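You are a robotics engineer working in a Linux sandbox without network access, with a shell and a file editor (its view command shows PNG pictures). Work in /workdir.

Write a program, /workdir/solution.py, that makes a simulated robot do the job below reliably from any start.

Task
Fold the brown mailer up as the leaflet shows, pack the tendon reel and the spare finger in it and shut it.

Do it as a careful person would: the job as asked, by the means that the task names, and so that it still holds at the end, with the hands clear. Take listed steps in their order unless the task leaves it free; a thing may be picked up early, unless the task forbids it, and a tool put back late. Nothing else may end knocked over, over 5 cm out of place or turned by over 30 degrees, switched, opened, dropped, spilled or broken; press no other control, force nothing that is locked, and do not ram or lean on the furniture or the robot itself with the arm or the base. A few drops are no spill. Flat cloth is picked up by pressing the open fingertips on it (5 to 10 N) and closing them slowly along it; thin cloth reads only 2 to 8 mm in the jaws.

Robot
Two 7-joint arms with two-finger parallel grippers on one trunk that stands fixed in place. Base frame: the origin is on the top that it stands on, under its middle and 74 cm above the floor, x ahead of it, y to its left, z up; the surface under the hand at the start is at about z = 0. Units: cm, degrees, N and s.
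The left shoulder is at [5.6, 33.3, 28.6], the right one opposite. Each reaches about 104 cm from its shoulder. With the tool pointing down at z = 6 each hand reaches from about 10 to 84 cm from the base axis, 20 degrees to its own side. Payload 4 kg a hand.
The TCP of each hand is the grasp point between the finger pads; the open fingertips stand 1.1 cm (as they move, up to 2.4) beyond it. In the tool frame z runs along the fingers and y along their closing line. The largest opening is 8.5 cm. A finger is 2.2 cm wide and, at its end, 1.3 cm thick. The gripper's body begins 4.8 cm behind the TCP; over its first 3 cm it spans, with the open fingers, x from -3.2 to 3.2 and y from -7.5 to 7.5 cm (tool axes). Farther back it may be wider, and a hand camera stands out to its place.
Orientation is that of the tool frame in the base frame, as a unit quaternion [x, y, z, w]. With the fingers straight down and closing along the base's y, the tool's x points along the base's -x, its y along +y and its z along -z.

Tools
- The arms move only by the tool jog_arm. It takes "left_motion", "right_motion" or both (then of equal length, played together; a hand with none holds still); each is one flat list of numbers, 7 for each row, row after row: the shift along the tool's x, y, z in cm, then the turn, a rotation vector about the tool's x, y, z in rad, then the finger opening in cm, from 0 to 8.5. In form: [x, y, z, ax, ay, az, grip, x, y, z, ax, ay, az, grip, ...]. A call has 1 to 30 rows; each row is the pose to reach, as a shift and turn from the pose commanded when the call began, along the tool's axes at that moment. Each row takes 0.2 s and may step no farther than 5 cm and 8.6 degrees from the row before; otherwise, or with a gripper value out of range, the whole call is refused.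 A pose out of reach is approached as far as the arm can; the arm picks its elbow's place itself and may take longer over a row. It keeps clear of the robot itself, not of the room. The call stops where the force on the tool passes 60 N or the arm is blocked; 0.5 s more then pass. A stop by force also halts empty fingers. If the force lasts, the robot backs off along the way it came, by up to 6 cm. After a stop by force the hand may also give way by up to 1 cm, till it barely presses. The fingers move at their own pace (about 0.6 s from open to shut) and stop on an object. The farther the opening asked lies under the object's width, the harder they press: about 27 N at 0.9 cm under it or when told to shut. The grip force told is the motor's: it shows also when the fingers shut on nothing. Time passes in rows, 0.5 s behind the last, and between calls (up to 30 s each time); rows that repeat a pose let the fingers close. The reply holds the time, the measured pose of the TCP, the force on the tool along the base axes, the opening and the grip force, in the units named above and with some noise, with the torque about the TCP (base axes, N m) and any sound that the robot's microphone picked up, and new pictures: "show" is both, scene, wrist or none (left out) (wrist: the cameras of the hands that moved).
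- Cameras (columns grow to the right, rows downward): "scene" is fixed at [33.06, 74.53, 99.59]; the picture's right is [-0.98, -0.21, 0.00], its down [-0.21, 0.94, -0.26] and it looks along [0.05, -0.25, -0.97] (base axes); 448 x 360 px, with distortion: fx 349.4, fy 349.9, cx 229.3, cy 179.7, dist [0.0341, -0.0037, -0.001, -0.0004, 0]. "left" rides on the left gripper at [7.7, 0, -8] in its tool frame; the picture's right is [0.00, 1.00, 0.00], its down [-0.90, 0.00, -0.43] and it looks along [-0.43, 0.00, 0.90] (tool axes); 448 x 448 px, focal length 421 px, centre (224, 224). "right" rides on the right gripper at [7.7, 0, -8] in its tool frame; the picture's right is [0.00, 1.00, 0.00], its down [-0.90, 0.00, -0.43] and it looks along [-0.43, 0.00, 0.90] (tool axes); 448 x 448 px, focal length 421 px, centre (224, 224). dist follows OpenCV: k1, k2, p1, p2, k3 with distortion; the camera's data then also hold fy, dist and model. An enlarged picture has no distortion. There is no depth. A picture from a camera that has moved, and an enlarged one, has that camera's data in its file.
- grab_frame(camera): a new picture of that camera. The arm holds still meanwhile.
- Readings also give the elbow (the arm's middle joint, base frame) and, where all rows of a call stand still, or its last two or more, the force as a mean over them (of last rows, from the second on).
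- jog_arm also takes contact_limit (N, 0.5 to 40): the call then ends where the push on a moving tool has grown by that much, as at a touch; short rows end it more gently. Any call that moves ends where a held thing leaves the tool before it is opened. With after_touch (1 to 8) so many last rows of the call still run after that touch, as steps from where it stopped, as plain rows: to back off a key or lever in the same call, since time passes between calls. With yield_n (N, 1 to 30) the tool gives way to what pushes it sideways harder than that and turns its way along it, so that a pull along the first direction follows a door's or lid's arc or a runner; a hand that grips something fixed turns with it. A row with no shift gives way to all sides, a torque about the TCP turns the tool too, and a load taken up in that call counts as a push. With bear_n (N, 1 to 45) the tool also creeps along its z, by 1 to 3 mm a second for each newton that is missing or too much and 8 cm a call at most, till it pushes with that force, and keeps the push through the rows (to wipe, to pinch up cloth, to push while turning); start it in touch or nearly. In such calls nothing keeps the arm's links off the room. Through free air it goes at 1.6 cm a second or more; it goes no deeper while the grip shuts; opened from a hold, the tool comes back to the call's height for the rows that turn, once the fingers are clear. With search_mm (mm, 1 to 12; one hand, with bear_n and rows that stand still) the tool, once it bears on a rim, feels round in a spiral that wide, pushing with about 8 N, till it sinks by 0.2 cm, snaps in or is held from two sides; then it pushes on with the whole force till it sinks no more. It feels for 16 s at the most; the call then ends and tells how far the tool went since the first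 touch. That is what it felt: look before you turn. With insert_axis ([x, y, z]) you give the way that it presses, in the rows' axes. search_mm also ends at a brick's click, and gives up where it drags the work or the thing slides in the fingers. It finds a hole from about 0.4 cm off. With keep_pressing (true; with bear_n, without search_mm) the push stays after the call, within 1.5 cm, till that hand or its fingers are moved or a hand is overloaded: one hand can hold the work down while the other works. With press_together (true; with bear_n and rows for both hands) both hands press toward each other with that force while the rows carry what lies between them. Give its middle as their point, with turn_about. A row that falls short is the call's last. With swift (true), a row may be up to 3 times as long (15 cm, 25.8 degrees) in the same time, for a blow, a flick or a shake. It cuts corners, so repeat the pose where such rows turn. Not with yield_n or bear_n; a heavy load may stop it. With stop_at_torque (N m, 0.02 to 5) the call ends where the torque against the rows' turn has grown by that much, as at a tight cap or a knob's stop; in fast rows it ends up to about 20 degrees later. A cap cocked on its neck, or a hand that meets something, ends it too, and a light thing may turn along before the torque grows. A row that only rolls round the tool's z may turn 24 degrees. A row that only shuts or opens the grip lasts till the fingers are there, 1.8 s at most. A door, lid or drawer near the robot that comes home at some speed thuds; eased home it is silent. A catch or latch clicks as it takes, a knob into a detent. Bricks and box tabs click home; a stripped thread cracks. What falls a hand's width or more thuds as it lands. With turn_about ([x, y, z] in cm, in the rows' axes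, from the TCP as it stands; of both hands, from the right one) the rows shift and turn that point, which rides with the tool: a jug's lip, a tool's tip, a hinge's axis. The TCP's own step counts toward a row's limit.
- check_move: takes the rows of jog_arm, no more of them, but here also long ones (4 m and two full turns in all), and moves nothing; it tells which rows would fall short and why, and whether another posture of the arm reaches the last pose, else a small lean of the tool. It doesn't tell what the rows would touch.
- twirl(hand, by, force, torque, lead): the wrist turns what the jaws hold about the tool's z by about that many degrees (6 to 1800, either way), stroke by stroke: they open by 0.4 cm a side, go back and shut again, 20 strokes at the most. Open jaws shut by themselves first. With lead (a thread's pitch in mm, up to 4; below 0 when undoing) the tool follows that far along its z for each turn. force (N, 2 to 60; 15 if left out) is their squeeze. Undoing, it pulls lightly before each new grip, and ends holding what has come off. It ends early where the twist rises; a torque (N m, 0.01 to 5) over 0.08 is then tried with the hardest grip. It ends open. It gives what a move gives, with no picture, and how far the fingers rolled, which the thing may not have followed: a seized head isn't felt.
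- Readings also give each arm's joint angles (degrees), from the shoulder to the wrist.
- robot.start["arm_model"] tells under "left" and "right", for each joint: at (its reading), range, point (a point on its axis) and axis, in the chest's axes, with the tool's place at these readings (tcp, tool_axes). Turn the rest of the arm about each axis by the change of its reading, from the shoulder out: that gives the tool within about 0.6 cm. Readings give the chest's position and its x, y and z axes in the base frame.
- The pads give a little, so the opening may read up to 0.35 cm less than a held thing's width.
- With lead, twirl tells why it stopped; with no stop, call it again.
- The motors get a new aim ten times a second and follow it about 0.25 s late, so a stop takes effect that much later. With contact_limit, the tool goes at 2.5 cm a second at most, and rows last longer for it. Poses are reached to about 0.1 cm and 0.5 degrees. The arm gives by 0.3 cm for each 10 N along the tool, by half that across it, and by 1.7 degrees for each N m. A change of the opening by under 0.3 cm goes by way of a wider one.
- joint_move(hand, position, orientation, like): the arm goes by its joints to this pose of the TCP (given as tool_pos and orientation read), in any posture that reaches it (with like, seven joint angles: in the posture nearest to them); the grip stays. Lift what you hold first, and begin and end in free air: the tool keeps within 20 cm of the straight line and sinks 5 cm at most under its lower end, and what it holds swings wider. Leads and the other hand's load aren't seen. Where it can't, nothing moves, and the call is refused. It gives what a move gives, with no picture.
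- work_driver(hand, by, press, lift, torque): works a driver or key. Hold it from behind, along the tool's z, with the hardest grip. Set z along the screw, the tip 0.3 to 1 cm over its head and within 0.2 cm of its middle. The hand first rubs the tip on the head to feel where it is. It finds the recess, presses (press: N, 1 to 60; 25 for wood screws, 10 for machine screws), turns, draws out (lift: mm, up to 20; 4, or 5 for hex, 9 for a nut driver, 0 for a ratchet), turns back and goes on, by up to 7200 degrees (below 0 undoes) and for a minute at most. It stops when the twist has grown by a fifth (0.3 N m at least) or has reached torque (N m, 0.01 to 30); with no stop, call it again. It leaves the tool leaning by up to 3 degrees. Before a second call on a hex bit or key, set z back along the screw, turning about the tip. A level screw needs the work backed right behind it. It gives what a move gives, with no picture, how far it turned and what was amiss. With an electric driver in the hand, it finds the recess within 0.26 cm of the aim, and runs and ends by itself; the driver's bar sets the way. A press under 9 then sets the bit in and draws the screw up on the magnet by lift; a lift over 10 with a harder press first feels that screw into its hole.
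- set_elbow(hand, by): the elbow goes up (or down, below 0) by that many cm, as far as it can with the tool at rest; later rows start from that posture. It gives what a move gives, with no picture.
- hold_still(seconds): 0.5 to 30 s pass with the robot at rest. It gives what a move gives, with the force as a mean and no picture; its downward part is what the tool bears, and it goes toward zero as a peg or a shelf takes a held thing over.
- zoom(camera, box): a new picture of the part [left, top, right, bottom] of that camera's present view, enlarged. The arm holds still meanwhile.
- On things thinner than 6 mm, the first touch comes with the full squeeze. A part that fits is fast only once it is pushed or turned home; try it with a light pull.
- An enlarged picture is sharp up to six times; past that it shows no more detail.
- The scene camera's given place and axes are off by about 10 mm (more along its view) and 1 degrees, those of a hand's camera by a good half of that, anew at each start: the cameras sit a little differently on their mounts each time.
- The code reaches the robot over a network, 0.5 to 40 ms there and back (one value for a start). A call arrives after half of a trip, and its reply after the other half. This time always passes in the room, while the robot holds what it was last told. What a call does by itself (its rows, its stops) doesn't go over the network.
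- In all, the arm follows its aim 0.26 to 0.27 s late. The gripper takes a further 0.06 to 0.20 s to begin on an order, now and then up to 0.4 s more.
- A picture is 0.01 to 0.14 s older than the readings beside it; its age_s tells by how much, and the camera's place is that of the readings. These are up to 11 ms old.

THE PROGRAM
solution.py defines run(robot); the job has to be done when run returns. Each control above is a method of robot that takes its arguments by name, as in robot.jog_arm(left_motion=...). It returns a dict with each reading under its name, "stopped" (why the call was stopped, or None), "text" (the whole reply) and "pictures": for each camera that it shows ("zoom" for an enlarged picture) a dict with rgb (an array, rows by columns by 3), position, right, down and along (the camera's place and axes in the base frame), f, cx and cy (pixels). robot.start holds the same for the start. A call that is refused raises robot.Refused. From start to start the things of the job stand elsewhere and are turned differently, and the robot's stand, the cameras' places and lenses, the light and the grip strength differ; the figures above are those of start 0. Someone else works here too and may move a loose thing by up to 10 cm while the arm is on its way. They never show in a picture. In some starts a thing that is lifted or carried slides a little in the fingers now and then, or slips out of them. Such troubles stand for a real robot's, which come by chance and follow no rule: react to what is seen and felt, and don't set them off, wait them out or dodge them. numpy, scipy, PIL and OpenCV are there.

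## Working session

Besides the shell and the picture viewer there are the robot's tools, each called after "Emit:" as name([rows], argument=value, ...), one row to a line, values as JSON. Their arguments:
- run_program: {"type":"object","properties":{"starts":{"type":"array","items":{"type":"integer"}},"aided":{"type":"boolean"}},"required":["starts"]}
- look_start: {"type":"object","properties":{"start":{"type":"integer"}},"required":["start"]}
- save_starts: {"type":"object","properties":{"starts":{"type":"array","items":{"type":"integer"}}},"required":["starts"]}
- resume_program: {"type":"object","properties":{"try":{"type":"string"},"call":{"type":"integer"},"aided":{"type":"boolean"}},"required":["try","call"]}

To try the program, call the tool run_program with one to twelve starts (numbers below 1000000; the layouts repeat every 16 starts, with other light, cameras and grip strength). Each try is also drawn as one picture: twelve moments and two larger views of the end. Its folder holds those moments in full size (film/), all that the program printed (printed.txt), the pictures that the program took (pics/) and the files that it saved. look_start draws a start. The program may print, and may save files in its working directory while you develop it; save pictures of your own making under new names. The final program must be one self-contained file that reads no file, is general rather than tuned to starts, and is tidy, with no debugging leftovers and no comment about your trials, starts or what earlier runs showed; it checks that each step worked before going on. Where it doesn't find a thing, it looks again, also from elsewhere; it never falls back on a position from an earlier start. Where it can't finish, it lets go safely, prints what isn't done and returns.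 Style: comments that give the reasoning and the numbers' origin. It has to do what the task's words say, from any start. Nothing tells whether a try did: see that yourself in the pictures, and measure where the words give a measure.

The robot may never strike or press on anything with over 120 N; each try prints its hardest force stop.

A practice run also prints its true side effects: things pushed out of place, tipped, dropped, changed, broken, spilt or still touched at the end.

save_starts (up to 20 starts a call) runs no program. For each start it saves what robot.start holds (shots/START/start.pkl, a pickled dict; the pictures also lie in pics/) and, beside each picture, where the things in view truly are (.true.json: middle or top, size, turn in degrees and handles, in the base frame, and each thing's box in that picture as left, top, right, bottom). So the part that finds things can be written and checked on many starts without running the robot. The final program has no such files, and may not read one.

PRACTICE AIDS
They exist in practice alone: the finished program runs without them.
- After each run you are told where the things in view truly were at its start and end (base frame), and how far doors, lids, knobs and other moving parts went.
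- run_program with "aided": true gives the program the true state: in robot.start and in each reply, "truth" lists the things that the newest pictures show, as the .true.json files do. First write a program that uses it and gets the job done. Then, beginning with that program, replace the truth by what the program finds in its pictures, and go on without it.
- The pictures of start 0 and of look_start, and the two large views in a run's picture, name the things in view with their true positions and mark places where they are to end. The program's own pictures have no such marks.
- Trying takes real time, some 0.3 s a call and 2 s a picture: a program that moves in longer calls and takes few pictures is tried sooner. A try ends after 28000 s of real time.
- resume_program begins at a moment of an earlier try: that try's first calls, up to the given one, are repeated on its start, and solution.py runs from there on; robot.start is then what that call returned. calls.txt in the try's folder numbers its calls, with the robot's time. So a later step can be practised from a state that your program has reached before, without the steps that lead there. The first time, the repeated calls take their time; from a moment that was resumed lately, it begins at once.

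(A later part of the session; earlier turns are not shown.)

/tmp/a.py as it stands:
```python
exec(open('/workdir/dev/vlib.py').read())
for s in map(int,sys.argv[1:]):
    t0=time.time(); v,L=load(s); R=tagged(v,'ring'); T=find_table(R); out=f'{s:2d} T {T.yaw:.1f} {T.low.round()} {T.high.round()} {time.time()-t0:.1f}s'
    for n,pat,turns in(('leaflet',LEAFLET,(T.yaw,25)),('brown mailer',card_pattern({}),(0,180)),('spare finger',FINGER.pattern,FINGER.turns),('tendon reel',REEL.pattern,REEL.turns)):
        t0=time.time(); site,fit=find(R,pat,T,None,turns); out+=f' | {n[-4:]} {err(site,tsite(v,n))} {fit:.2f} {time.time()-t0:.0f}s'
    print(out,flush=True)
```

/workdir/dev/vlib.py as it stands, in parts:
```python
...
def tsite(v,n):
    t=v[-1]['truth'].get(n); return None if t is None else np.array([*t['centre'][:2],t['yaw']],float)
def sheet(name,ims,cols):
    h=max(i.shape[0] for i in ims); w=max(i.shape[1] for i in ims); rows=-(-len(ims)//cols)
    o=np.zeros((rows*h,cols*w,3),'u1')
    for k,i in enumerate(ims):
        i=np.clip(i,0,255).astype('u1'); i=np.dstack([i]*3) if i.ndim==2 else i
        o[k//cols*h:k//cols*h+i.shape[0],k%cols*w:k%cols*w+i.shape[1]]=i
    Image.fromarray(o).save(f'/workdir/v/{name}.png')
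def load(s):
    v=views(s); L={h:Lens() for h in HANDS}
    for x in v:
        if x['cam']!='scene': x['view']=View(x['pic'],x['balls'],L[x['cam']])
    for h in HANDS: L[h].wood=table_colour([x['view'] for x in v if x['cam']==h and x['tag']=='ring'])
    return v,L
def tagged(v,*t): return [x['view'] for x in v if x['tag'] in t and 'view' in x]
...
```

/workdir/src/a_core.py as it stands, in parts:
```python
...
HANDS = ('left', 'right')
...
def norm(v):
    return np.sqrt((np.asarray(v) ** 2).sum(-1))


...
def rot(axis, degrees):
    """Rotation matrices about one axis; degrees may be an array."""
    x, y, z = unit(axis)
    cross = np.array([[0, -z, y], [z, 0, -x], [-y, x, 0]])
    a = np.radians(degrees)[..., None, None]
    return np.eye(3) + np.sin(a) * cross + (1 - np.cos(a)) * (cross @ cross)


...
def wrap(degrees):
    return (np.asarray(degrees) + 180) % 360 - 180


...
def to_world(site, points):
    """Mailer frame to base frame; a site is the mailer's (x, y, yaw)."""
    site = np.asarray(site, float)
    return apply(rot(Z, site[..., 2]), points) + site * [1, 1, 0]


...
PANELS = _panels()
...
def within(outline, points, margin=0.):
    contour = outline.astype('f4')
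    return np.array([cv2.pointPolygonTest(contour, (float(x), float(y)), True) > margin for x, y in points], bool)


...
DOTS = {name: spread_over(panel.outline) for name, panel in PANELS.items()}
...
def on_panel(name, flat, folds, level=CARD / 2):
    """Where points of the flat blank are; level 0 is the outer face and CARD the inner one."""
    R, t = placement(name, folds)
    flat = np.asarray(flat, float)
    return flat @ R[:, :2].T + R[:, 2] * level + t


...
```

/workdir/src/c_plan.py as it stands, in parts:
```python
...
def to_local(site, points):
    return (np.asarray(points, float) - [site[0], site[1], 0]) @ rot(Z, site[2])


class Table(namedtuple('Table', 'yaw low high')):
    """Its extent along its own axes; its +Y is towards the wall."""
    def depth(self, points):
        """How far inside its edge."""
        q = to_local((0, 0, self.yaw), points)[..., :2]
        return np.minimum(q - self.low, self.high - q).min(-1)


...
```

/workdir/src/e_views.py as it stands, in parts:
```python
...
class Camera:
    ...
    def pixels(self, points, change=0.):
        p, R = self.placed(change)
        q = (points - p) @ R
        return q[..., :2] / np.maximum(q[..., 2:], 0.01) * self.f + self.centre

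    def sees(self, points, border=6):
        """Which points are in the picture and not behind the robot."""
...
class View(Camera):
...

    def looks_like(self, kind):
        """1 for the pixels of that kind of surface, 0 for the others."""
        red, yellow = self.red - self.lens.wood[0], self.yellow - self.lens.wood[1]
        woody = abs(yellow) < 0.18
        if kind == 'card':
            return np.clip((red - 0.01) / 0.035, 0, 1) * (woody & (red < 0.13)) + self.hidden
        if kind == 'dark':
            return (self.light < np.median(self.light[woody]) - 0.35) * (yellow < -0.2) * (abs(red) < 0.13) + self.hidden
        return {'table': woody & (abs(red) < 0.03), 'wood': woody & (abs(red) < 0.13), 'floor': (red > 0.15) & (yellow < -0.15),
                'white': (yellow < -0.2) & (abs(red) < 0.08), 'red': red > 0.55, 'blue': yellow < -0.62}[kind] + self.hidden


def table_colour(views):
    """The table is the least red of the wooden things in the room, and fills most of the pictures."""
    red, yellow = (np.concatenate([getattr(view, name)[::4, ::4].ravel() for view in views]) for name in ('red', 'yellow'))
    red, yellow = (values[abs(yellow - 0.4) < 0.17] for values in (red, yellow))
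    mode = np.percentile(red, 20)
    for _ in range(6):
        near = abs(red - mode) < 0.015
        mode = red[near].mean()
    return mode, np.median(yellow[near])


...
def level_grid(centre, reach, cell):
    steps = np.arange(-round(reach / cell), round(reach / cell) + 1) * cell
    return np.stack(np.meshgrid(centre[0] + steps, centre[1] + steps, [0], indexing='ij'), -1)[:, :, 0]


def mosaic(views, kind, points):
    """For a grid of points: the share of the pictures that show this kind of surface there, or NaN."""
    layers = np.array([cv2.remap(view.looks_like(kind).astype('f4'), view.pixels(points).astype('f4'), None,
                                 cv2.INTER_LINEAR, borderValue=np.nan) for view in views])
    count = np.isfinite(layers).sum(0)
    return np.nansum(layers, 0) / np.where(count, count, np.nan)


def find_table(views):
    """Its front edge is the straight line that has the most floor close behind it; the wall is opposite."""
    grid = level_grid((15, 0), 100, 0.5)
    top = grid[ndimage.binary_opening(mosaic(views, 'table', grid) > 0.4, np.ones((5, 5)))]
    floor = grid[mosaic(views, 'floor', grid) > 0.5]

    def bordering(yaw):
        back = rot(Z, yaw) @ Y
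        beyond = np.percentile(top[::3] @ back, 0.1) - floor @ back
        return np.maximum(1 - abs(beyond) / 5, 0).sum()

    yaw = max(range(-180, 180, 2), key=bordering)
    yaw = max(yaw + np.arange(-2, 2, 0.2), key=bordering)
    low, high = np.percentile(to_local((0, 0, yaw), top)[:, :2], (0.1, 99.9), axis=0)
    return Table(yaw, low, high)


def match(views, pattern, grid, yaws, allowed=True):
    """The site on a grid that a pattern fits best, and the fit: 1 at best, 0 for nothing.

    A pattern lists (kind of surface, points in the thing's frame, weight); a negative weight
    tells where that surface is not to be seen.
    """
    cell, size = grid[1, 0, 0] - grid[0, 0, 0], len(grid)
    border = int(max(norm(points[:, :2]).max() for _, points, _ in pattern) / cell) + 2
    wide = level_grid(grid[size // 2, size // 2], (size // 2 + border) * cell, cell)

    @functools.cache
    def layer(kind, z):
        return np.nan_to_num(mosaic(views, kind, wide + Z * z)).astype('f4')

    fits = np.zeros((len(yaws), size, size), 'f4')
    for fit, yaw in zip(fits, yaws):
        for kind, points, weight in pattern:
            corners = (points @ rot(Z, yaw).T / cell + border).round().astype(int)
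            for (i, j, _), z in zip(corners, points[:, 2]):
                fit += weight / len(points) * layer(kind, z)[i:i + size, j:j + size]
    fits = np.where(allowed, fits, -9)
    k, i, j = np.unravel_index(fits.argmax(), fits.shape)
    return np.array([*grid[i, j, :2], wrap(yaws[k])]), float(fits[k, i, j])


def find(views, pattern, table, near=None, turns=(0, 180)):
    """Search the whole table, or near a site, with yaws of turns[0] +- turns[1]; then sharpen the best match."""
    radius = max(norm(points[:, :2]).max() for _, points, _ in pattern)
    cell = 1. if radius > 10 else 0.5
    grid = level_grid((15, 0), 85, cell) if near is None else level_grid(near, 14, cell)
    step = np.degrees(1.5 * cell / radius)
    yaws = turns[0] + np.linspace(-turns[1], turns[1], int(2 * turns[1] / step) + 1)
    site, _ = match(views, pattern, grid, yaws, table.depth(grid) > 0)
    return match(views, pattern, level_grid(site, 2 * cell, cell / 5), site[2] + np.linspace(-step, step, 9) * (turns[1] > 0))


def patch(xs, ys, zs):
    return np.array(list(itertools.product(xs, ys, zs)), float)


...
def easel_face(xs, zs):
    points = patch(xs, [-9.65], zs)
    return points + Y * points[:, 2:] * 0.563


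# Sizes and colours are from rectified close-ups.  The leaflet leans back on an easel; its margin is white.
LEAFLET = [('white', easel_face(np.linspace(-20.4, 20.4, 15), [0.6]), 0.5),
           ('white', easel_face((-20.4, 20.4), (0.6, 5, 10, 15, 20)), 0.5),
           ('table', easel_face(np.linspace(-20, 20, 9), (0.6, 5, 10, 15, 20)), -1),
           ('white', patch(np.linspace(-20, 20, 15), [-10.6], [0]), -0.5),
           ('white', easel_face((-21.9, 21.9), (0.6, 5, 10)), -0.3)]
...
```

View /workdir/v/a.png

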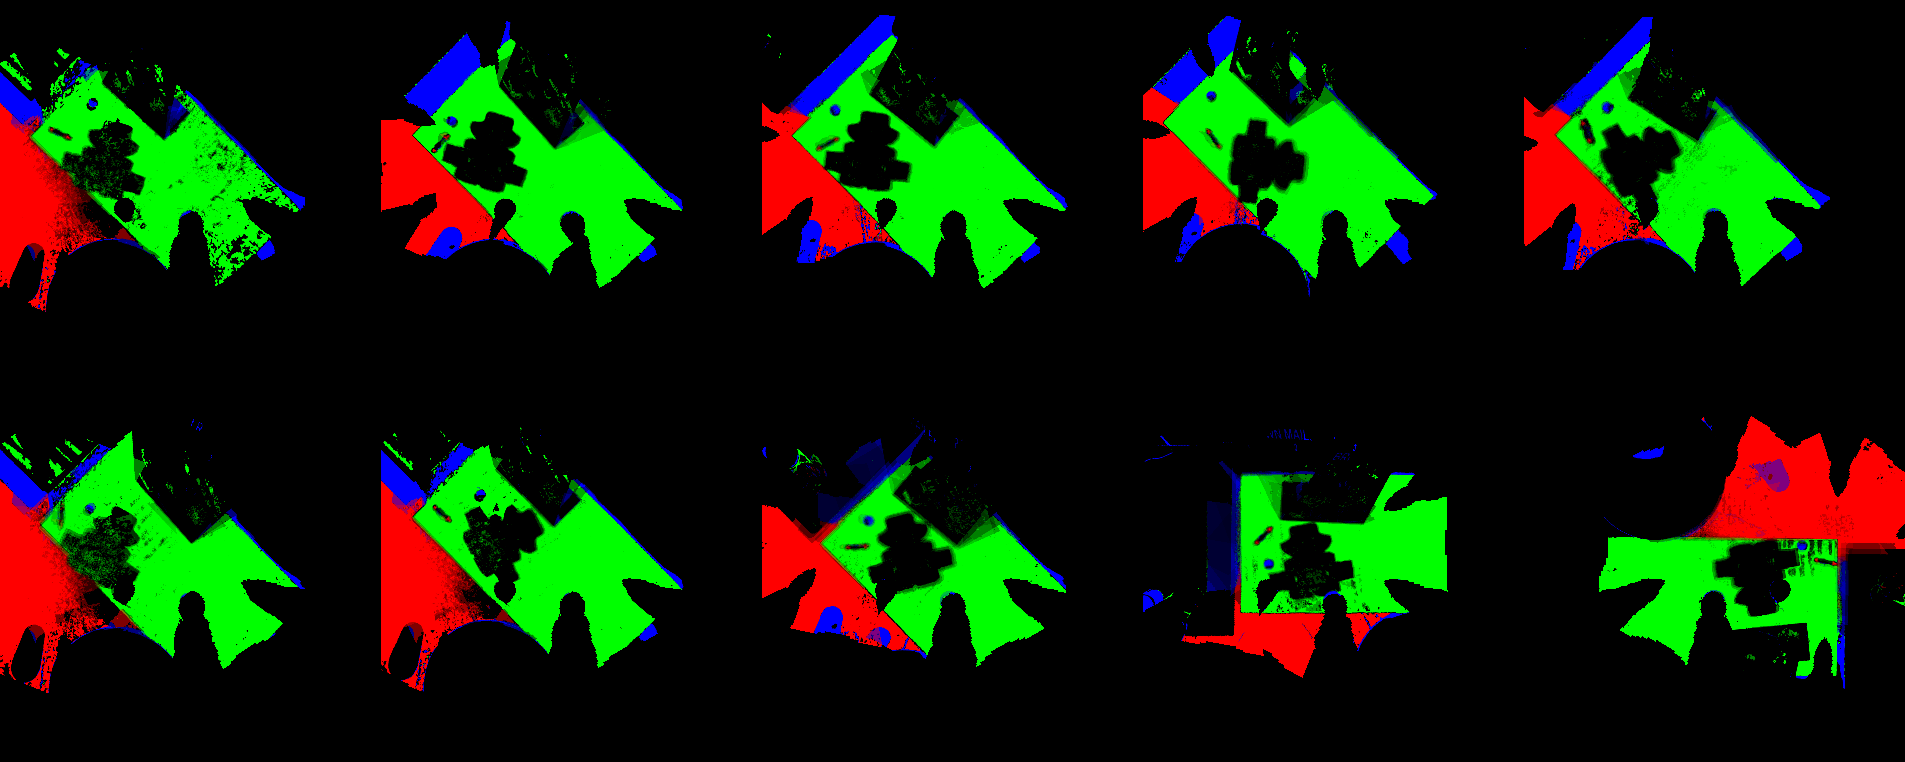

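```bash
cd /workdir && python - <<'E'
p='/workdir/src/e_views.py'; s=open(p).read()
a=s.index('def find_table'); b=s.index('def match(')
s=s[:a]+'''def best_stretch(values):
    """Start, end and sum of the run of values with the greatest sum."""
    sums = np.r_[0, np.cumsum(values)]
    end = np.argmax(sums - np.minimum.accumulate(sums))
    start = np.argmin(sums[:end + 1])
    return start, end, sums[end] - sums[start]


def find_table(views):
    """The rectangle with the most table and the least else; its front is the side with the most floor beyond."""
    reach, cell = 110, 0.5
    grid = level_grid((0, 0), reach, cell)
    top, floor = (mosaic(views, kind, grid) for kind in ('table', 'floor'))
    worth = np.nan_to_num(1.5 * top - 0.5 - floor, nan=-0.02).astype('f4')

    def rectangle(yaw):
        cells = ((grid @ rot(Z, yaw).T + reach) / cell).astype('f4')
        turned = cv2.remap(worth, cells[..., 1], cells[..., 0], cv2.INTER_LINEAR)
        x0, x1, _ = best_stretch(np.maximum(turned, 0).sum(1) - 1)
        for _ in range(2):
            y0, y1, _ = best_stretch(turned[x0:x1].sum(0))
            x0, x1, total = best_stretch(turned[:, y0:y1].sum(1))
        return total, Table(yaw, np.array([x0, y0]) * cell - reach, np.array([x1 - 1, y1 - 1]) * cell - reach)

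    def floor_in_front(table):
        q = to_local((0, 0, table.yaw), grid[floor > 0.5])
        return ((q[:, 0] > table.low[0]) & (q[:, 0] < table.high[0]) & (abs(q[:, 1] - table.low[1] + 12) < 12)).sum()

    yaw = max(range(0, 90, 3), key=lambda yaw: rectangle(yaw)[0])
    yaw = max(yaw + np.arange(-2, 2, 0.25), key=lambda yaw: rectangle(yaw)[0])
    tables = [rectangle(float(wrap(yaw + turn)))[1] for turn in (0, 90, 180, 270)]
    return max((table for table in tables if (table.high - table.low).argmax() == 0), key=floor_in_front)


'''+s[b:]
s=s.replace("table.depth(grid) > 0)","table.depth(grid) > 1)")
open(p,'w').write(s)
E
(OMP_NUM_THREADS=1 python /tmp/a.py 0 1 2 3 4 5 6 7 & OMP_NUM_THREADS=1 python /tmp/a.py 8 9 10 11 12 13 14 15; wait) 2>&1 | sort -n
```

```text
 0 T -134.8 [-88. -26.] [34. 42.] 1.8s | flet [-0.1  0.4 -0.8] 0.67 2s | iler [0.3 0.2 0.6] 0.78 2s | nger [-0.4 -0.8  0. ] 0.54 2s | reel [ -0.1   0.8 -62. ] 0.55 0s
 1 T -134.8 [-86. -26.] [35. 44.] 1.7s | flet [-0.1 -0.4  0.4] 0.84 2s | iler [-0.4 -0.3 -1.3] 0.91 1s | nger [ 0.4  0.  -0.1] 0.56 2s | reel [ -0.2   0.7 -73. ] 0.61 0s
 2 T -135.0 [-86. -26.] [36. 43.] 1.8s | flet [-0.2  0.6 -0.7] 0.80 2s | iler [-0.4 -0.  -0.9] 0.92 1s | nger [ 0.1 -0.1  0.8] 0.82 2s | reel [   0.2    0.3 -172. ] 0.63 0s
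 3 T -135.0 [-87. -26.] [36. 44.] 1.4s | flet [ 0.1  0.6 -0.3] 0.66 2s | iler [ 0.  -0.1  0.3] 0.91 2s | nger [0.  0.1 1.4] 0.70 1s | reel [ -0.1  -0.  154. ] 0.70 0s
 4 T -135.8 [-95. -26.] [26. 44.] 1.4s | flet [-13.7   0.4   0.2] 0.47 2s | iler [ 0.1  0.2 -0.3] 0.83 1s | nger [ 0.2 -0.5  0.3] 0.50 1s | reel [ 1.1 -0.7 93. ] 0.59 0s
 5 T -134.0 [-76. -26.] [43. 44.] 1.3s | flet [-0.1 -0.4  0.4] 0.42 2s | iler [-0.   0.2 -0.3] 0.88 1s | nger [-0.1 -0.3 -1.7] 0.47 1s | reel [  -0.1    0.8 -112. ] 0.56 0s
 6 T -135.2 [-88. -26.] [36. 44.] 1.8s | flet [ 0.1  0.6 -0.5] 0.77 2s | iler [ 0.1  0.1 -0.2] 0.93 2s | nger [-0.6  0.5 -2. ] 0.89 1s | reel [ -0.4   0.1 175. ] 0.71 0s
 7 T -134.2 [-86. -25.] [34. 42.] 1.3s | flet [0.  0.  0.2] 0.55 2s | iler [-0.  -0.2 -1.9] 0.77 2s | nger [ 0.4 -0.3 -1.2] 0.53 1s | reel [ 0.5 -0.1  5. ] 0.61 0s
 8 T -133.8 [-82. -26.] [41. 42.] 2.1s | flet [ 0.1  0.4 -0.6] 0.83 2s | iler [-0.4  0.1 -1.2] 0.67 1s | nger [-0.4  1.  -3. ] 0.34 2s | reel [  0.8  -0.6 120. ] 0.53 0s
 9 T -135.0 [-88. -26.] [36. 44.] 1.6s | flet [-0.5  0.8  0.2] 0.72 2s | iler [-0.7 -0.1 -1. ] 0.87 1s | nger [0.3 0.1 2.3] 0.77 1s | reel [ -0.2  -0.4 153. ] 0.80 0s
10 T -135.0 [-87. -26.] [36. 44.] 1.6s | flet [ 0.1  0.4 -0.1] 0.59 2s | iler [-0.  -0.2 -0.7] 0.83 1s | nger [ 0.3 -0.3  1.2] 0.61 1s | reel [-0.5 -0.8 89. ] 0.58 0s
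11 T -135.2 [-30. -27.] [42. 44.] 1.4s | flet [11.4  6.6  0.4] 0.25 2s | iler [  5.1 -10.1  43.7] 0.26 1s | nger [  34.5  -83.5 -106.7] 0.17 1s | reel [-53.9 -26.3 -11. ] 0.50 0s
12 T -135.8 [-66. -27.] [41. 44.] 1.4s | flet [-0.  -0.4 -0.2] 0.48 2s | iler [-0.   0.3  0.5] 0.79 1s | nger [-0.7  0.6 -2.3] 0.52 1s | reel [ -0.5   0.7 162. ] 0.52 0s
13 T -90.0 [-46.  -6.] [56. 63.] 1.4s | flet [-0.1  0.2  0.2] 0.87 2s | iler [0.3 0.  0.2] 0.81 1s | nger [ 0.   0.1 -0.1] 0.57 1s | reel [-0.   0.6 85. ] 0.56 0s
14 T 90.0 [-62. -31.] [58. 22.] 1.5s | flet [-7.7 -0.  -1. ] 0.37 2s | iler [ 0.   0.2 -0.3] 0.78 1s | nger [-0.   0.1 -1.1] 0.86 1s | reel [ -0.4   0.1 -81. ] 0.69 0s
15 T -134.8 [-96. -26.] [25. 43.] 1.5s | flet [-0.1  0.6  0.5] 0.80 2s | iler [-0.   0.3  0.1] 0.91 1s | nger [0.2 0.4 1.3] 0.63 1s | reel [  0.1   0.4 -12. ] 0.60 0s
```

```bash
cd /workdir && python - <<'E'
p='/workdir/src/e_views.py'; s=open(p).read()
s=s.replace("x0, x1, total = best_stretch(turned[:, y0:y1].sum(1))","x0, x1, total = best_stretch(np.maximum(turned[:, y0:y1].sum(1), -2))   # things may lie right across it")
s=s.replace("y0, y1, _ = best_stretch(turned[x0:x1].sum(0))","y0, y1, _ = best_stretch(np.maximum(turned[x0:x1], -0.1).sum(0))")
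a=s.index('LEAFLET = ['); b=s.index('Item = ')
s=s[:a]+'''LEAFLET = [('white', easel_face(np.linspace(-20.4, 20.4, 15), [0.6]), 0.6),
           ('white', easel_face(np.linspace(-20.4, 20.4, 9), (5, 10, 15)), 0.4),
           ('table', easel_face((-20.4, -17, -10, 0, 10, 17, 20.4), (0.6, 5, 10, 15)), -1),
           ('white', patch(np.linspace(-20, 20, 15), [-10.6], [0]), -0.6),
           ('white', easel_face((-27, -24, -21.7, 21.7, 24, 27), (0.6, 5)), -1)]
'''+s[b:]
open(p,'w').write(s)
E
(OMP_NUM_THREADS=1 python /tmp/a.py 0 1 2 3 4 5 6 7 & OMP_NUM_THREADS=1 python /tmp/a.py 8 9 10 11 12 13 14 15; wait) 2>&1 | sort -n | cut -c1-85
```

```text
 0 T -134.8 [-87. -26.] [34. 43.] 1.6s | flet [ 0.5  0.3 -1.2] 0.58 2s | iler [0.3 0.
 1 T -135.0 [-86. -26.] [35. 44.] 1.6s | flet [-0.1 -0.4  0.3] 0.75 2s | iler [-0.4 -
 2 T -135.8 [-86. -27.] [36. 43.] 1.7s | flet [-0.1  0.5 -0.1] 0.72 2s | iler [-0.4 -
 3 T -135.2 [-87. -27.] [36. 44.] 1.7s | flet [ 0.2  0.7 -1. ] 0.62 2s | iler [ 0.  -
 4 T -136.2 [-95. -28.] [26. 44.] 1.7s | flet [-13.7   0.4   0.1] 0.52 2s | iler [ 0.
 5 T -135.2 [-76. -27.] [42. 44.] 1.5s | flet [ 33.6 -48.5   2.9] 0.24 2s | iler [-0.
 6 T -135.2 [-88. -26.] [36. 44.] 1.3s | flet [0.4 0.5 0.1] 0.65 2s | iler [ 0.1  0.1
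 7 T -134.5 [-86. -26.] [34. 43.] 1.5s | flet [ 0.3 -0.1 -1.3] 0.51 2s | iler [-0.  -
 8 T -134.5 [-82. -27.] [40. 43.] 2.1s | flet [ 0.3  0.4 -0.4] 0.75 2s | iler [-0.4  
 9 T -135.5 [-88. -28.] [36. 44.] 1.4s | flet [-1.2  0.9 -0.5] 0.64 2s | iler [-0.7 -
10 T -135.2 [-87. -27.] [36. 44.] 1.6s | flet [0.6 0.3 0.5] 0.55 2s | iler [-0.  -0.2
11 T -135.5 [-76. -27.] [42. 44.] 1.6s | flet [-0.1  0.3 -0.5] 0.87 2s | iler [ 0.2 -
12 T -135.8 [-66. -28.] [41. 44.] 1.5s | flet [ 0.4 -0.6  0.5] 0.33 2s | iler [-0.   
13 T -91.2 [-47.  -6.] [56. 64.] 1.6s | flet [-0.1  0.2  0.2] 0.77 2s | iler [0.3 0. 
14 T 88.8 [-62. -32.] [58. 36.] 1.4s | flet [-2.3 -0.1 -0.8] 0.59 2s | iler [ 0.   0.
15 T -135.0 [-96. -26.] [25. 44.] 1.3s | flet [-0.1  0.6  0.5] 0.73 2s | iler [-0.   
```

```bash
cd /workdir && cat > /tmp/b.py <<'E'
exec(open('/workdir/dev/vlib.py').read())
ims=[]
for s in (4,5,12,14):
    v,L=load(s); R=tagged(v,'ring'); t=tsite(v,'leaflet'); P=to_world(t,easel_face((-21,21),(0,26.5)))[[0,1,3,2]]
    R=sorted(R,key=lambda c:-c.sees(to_world(t,easel_face(np.linspace(-20,20,9),(0,5,10)))).sum())[:4]
    for c in R:
        im=c.rgb.copy(); cv2.polylines(im,[c.pixels(P).astype('i4')],True,(0,0,255),2)
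        m=np.nan_to_num(np.dstack([c.looks_like('white'),c.looks_like('table'),c.looks_like('dark')]),nan=.3)*255
        ims+=[cv2.resize(i.astype('u1'),None,fx=.5,fy=.5,interpolation=cv2.INTER_AREA) for i in(im,m)]
sheet('a',ims,8)
E
python /tmp/b.py
```

```text
(no output)
```

View /workdir/v/a.png

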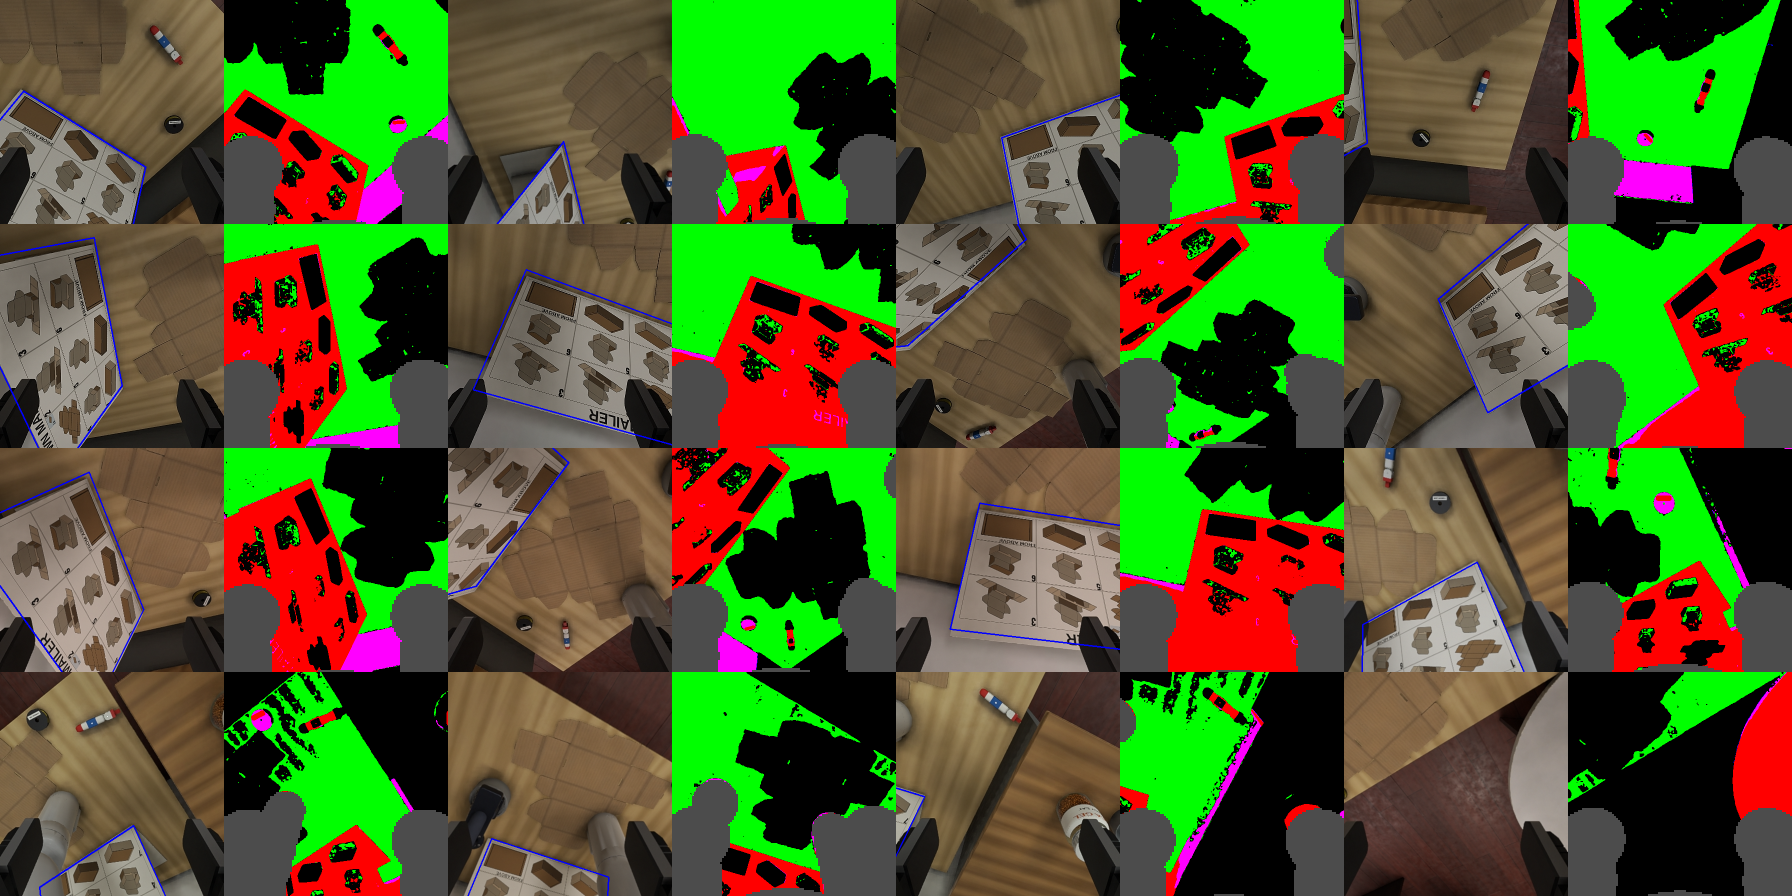

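```bash
cd /workdir && python - <<'E'
p='/workdir/src/e_views.py'; s=open(p).read()
a=s.index("    def looks_like"); b=s.index("def table_colour")
s=s[:a]+'''    def looks_like(self, kind):
        """1 for the pixels of that kind of surface, 0 for the others."""
        red, yellow = self.red - self.lens.wood[0], self.yellow - self.lens.wood[1]
        wood, grey = (abs(yellow) < 0.18) & (abs(red) < 0.13), (yellow < -0.2) & (abs(red) < 0.11)
        dim = self.light < (np.median(self.light[wood]) if wood.any() else 0) - 0.35
        return self.hidden + {
            'wood': wood, 'table': wood & (abs(red + 0.02) < 0.05), 'card': wood * np.clip((red - 0.01) / 0.035, 0, 1),
            'white': grey & ~dim, 'dark': grey & dim, 'floor': (red > 0.15) & (yellow < -0.15),
            'red': red > 0.45, 'blue': yellow < -0.62}[kind]


'''+s[b:]
s=s.replace("    def looks_like","    @functools.lru_cache(maxsize=64)\n    def looks_like")
s=s.replace("x0, x1, total = best_stretch(np.maximum(turned[:, y0:y1].sum(1), -2))","x0, x1 = best_stretch(np.maximum(turned[:, y0:y1].sum(1), -2))")
s=s.replace("y0, y1, _ =","y0, y1 =").replace("x0, x1, _ =","x0, x1 =").replace("return total, Table(","return turned[x0:x1, y0:y1].sum(), Table(")
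s=s.replace('''    start = np.argmin(sums[:end + 1])
    return start, end, sums[end] - sums[start]''','''    return np.argmin(sums[:end + 1]), end''').replace("Start, end and sum of","Start and end of")
s=s.replace("easel_face((-27, -24, -21.7, 21.7, 24, 27), (0.6, 5)), -1)","easel_face((-26, -23.5, -21.7, 21.7, 23.5, 26), (0.6, 2)), -1)")
open(p,'w').write(s)
E
(OMP_NUM_THREADS=1 python /tmp/a.py 0 1 2 3 4 5 6 7 & OMP_NUM_THREADS=1 python /tmp/a.py 8 9 10 11 12 13 14 15; wait) 2>&1 | sort -n | sed 's/ [0-9.]*s\( |\|$\)/ |/g; s/  */ /g'
```

```text
 ~~~~~~~~~~^^^
 return max((table for table in tables if (table.high - table.low).argmax() == 0), key=floor_in_front)
 t0=time.time(); v,L=load(s); R=tagged(v,'ring'); T=find_table(R); out=f'{s:2d} T {T.yaw:.1f} {T.low.round()} {T.high.round()} {time.time()-t0:.1f}s'
 File "/tmp/a.py", line 3, in <module>
 File "/workdir/src/e_views.py", line 154, in find_table
 0 T -134.8 [-87. -26.] [34. 43.] | flet [-0.1 0.4 -1.2] 0.75 | iler [0.3 0.2 0.6] 0.78 | nger [ 0.1 -0.6 3.4] 0.55 | reel [ 0.1 0.9 -62. ] 0.56 |
Traceback (most recent call last):
ValueError: max() iterable argument is empty
 1 T -135.0 [-86. -26.] [35. 44.] | flet [-0.3 -0.3 0.3] 0.80 | iler [-0.4 -0.3 -1.3] 0.91 | nger [ 0.4 0. -0.2] 0.57 | reel [ -0.2 0.7 -73. ] 0.61 |
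 2 T -135.8 [-86. -27.] [36. 43.] | flet [-0.1 0.5 -0.1] 0.73 | iler [-0.4 -0. -0.9] 0.92 | nger [ 0.1 -0.1 0.8] 0.84 | reel [ 0.2 0.3 -172. ] 0.63 |
 3 T -135.2 [-87. -27.] [36. 44.] | flet [ 0.1 0.6 -0.2] 0.62 | iler [ 0. -0.1 0.3] 0.91 | nger [0. 0.1 1.4] 0.71 | reel [ -0.1 -0. 154. ] 0.70 |
 4 T -136.5 [-95. -28.] [26. 44.] | flet [ 0.9 0.3 -0.2] 0.59 | iler [ 0.1 0.2 -0.3] 0.83 | nger [ 0.2 -0.5 0.3] 0.54 | reel [ 1.1 -0.7 93. ] 0.59 |
 5 T -135.2 [-76. -27.] [42. 44.] | flet [ -5. 8.9 -17.3] 0.29 | iler [-0. 0.2 -0.3] 0.88 | nger [-0.2 -0.4 1.7] 0.48 | reel [ -0.1 0.8 -112. ] 0.56 |
 6 T -135.0 [-88. -26.] [36. 44.] | flet [-0.2 0.6 -0.4] 0.66 | iler [ 0.1 0.1 -0.2] 0.93 | nger [-0.5 0.4 -0.3] 0.92 | reel [ -0.4 0.1 175. ] 0.71 |
 7 T -134.5 [-86. -26.] [34. 43.] | flet [ 0.1 -0.2 -1.3] 0.56 | iler [-0. -0.2 -1.9] 0.77 | nger [ 0.3 -0.2 0.5] 0.54 | reel [ 0.5 -0.1 5. ] 0.61 |
 8 T -134.5 [-82. -27.] [40. 43.] | flet [ 0.2 0.5 -0.4] 0.75 | iler [-0.4 0.1 -1.2] 0.67 | nger [-0.4 0.9 -3. ] 0.34 | reel [ 0.8 -0.6 120. ] 0.53 |
 9 T -135.5 [-88. -28.] [36. 44.] | flet [-0.8 0.8 -0.6] 0.69 | iler [-0.7 -0.1 -1. ] 0.87 | nger [ 0.4 -0. -1.1] 0.78 | reel [ -0.2 -0.4 153. ] 0.80 |
10 T -135.2 [-87. -27.] [36. 44.] | flet [0. 0.3 0.5] 0.61 | iler [-0. -0.2 -0.7] 0.83 | nger [ 0.4 -0.3 -0.5] 0.64 | reel [-0.5 -0.8 89. ] 0.58 |
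```

```bash
cd /workdir && cat > /tmp/b.py <<'E'
exec(open('/workdir/dev/vlib.py').read())
ims=[]
for s in (5,11,12,4):
    v,L=load(s); R=tagged(v,'ring'); t=tsite(v,'leaflet')
    print(s,[mosaic(R,k,to_world(t,P)[None]).round(1) for k,P,w in LEAFLET][::3])
    print([round(float(np.nan_to_num(mosaic(R,k,to_world(t,P)[None])).mean()*w),2) for k,P,w in LEAFLET])
    g=level_grid((15,0),95,.5); ims.append(np.dstack([np.nan_to_num(mosaic(R,k,g)) for k in('floor','table','white')])[::-1,::-1]*255)
sheet('a',ims,4)
E
python /tmp/b.py
```

```text
5 [array([[0.9, 0.8, 0.5, 0.6, 0.8, 0.8, 0.3, 0.2, 0.4, 0.7, 0.4, 0.4, 0.4, 0.4, 0.4]]), array([[0.2, 0.2, 0.2, 0.3, 0.3, 0.4, 0.3, 0.4, 0.3, 0.2, 0.2, 0.1, 0.1, 0.1, 0.1]])]
[0.32, 0.28, -0.14, -0.14, -0.12]
11 [array([[0.9, 0.6, 0.9, 0.8, 0.8, 0.8, 0.8, 0.9, 0.9, 0.9, 0.9, 0.9, 1. , 0.9, 0.9]]), array([[0., 0., 0., 0., 0., 0., 0., 0., 0., 0., 0., 0., 0., 0., 0.]])]
[0.52, 0.28, -0.04, -0.0, -0.02]
12 [array([[0.6, 0.7, 0.7, 0.7, 0.6, 0.7, 0.5, 0.6, 0.5, 0.7, 0.2, 0.2, 0.2, 0.2, 0.2]]), array([[0. , 0. , 0. , 0.1, 0.1, 0.1, 0.2, 0.1, 0.2, 0.1, 0.2, 0.2, 0.2, 0.2, 0.1]])]
[0.29, 0.27, -0.14, -0.07, -0.07]
4 [array([[0.3, 1. , 0.9, 0.8, 0.7, 0.8, 0.7, 0.7, 0.7, 0.6, 0.4, 0.4, 0.4, 0.5, 0.5]]), array([[0., 0., 0., 0., 0., 0., 0., 0., 0., 0., 0., 0., 0., 0., 0.]])]
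[0.38, 0.22, -0.12, -0.0, -0.04]
```

View /workdir/v/a.png

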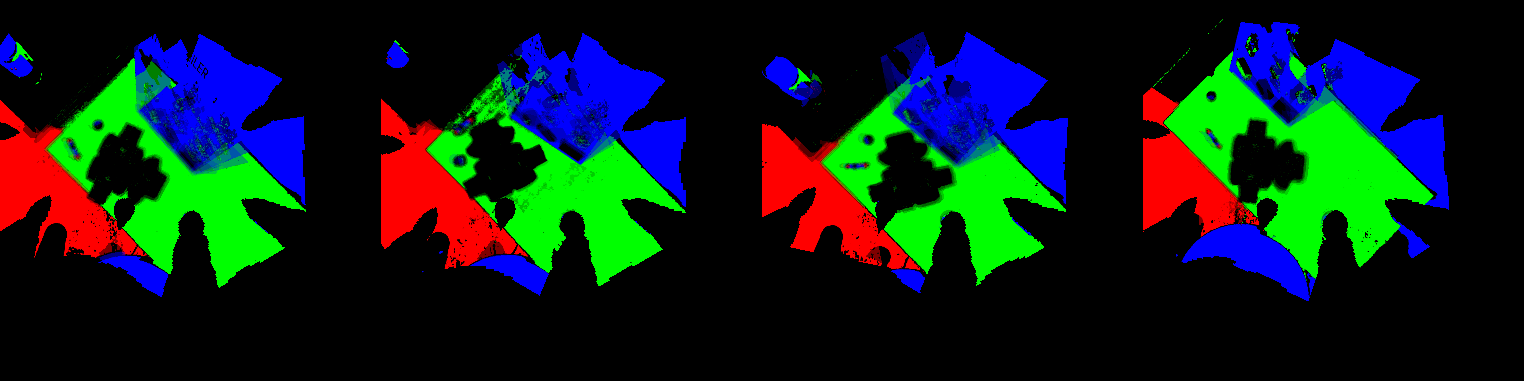

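```bash
cd /workdir && cat >> dev/tables.py <<'E'
U1={0:86,1:86,2:86,3:86,4:95,5:76,6:86,7:86,8:81,9:86,10:86,11:76,12:66,15:96}
def table_of(s):
    s%=16
    if s==13: return Table(-90,np.array([-47,-6.5]),np.array([73,63.5]))
    if s==14: return Table(90,np.array([-62,-31.]),np.array([58,39.]))
    return Table(-135,np.array([-U1[s]+.5,-26.]),np.array([120.5-U1[s],44.]))
LEAF={4:(68.4,30.8,-134),14:(-22.7,-26.1,95)}
E
cat > /tmp/b.py <<'E'
exec(open('/workdir/dev/vlib.py').read())
D={0:[],1:[],2:[]}
for s in range(16):
    v,L=load(s); site=tsite(v,'brown mailer'); T=table_of(s)
    card=to_world(site,np.concatenate([on_panel(n,DOTS[n][within(PANELS[n].outline,DOTS[n],1.5)].reshape(-1,2),{}) for n in PANELS]))
    G=level_grid((15,0),90,1.5).reshape(-1,3); lf=to_local(tsite(v,'leaflet'),G); q=to_local((0,0,T.yaw),G)
    allc=to_world(site,np.concatenate([on_panel(n,DOTS[n],{}) for n in PANELS]))
    g=G[(T.depth(G)>3)&~((abs(lf[:,0])<24+(lf[:,1]+10)*.8)&(lf[:,1]>-12))]
    g=g[(norm(g[:,None]-allc[::3]).min(1)>3)&(norm(g-tsite(v,'tendon reel')*[1,1,0])>5)&(norm(g-tsite(v,'spare finger')*[1,1,0])>8)]
    b=G[(q[:,0]<T.low[0]-15)&(q[:,1]>-10)&(q[:,1]<30)]
    for h in HANDS:
      for k,P in enumerate((g,card,b)):
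        for x in v:
            if x['cam']==h and x['tag']!='start':
                c=x['view']; px=c.pixels(P[c.sees(P)]).round().astype(int); i=px[:,1],px[:,0]
                d=np.c_[c.red[i]-L[h].wood[0],c.yellow[i]-L[h].wood[1],c.light[i],np.full(len(px),s*2+(h=='left'))]
                D[k].append(d[abs(d[:,1])<.18])
D={k:np.concatenate(d) for k,d in D.items()}
for k,d in D.items():
    print(k,len(d),'pct',np.percentile(d[:,0],(1,5,50,95,99))*100,'light',np.percentile(d[:,2],(1,50,99)))
    print('  by light',[(lo,(np.percentile(d[(d[:,2]>lo)&(d[:,2]<lo+.2),0],(5,50,95))*100).round(1)) for lo in np.arange(4.2,5.4,.2).round(1) if((d[:,2]>lo)&(d[:,2]<lo+.2)).sum()>50])
    d=d[abs(d[:,0])<.16]; A=np.c_[d[:,1:3],np.eye(32)[d[:,3].astype(int)]]; w=np.linalg.lstsq(A,d[:,0],rcond=None)[0]; print('  slopes',w[:2]*100,'resid',np.percentile(d[:,0]-A@w,(1,5,95,99))*100)
E
python /tmp/b.py
```

```text
0 81717 pct [-2.69 -1.75 -0.08  1.66  2.73] light [4.03 4.59 5.14]
  by light [(np.float64(4.2), array([-1.2,  0. ,  1.6])), (np.float64(4.4), array([-1.2,  0. ,  1.6])), (np.float64(4.6), array([-1.4,  0. ,  2.1])), (np.float64(4.8), array([-2.7, -0.9,  1.2])), (np.float64(5.0), array([-2.9, -0.8,  0.9])), (np.float64(5.2), array([-0.8,  0.2,  1.1]))]
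  slopes [-13.32  -3.54] resid [-2.24 -1.47  1.36  1.96]
1 45969 pct [2.79 3.39 5.11 6.94 8.33] light [4.17 4.58 5.09]
  by light [(np.float64(4.2), array([4. , 5.2, 6.5])), (np.float64(4.4), array([4. , 5.1, 6.8])), (np.float64(4.6), array([4.1, 5.4, 7.4])), (np.float64(4.8), array([2.9, 4.2, 6.4])), (np.float64(5.0), array([2.5, 3.3, 4.1])), (np.float64(5.2), array([3.4, 4.1, 5. ]))]
  slopes [-21.45  -3.47] resid [-1.67 -1.1   1.13  1.96]
2 3773 pct [-0.82  4.49  8.34 12.5  18.36] light [3.42 4.42 5.01]
  by light [(np.float64(4.2), array([ 6.4,  9.1, 12.2])), (np.float64(4.4), array([ 6. ,  8.2, 12.3])), (np.float64(4.6), array([4.5, 6.9, 9.7])), (np.float64(4.8), array([1.9, 3.4, 6.3]))]
  slopes [-1.31 -3.2 ] resid [-9.64 -3.09  3.    4.25]
```

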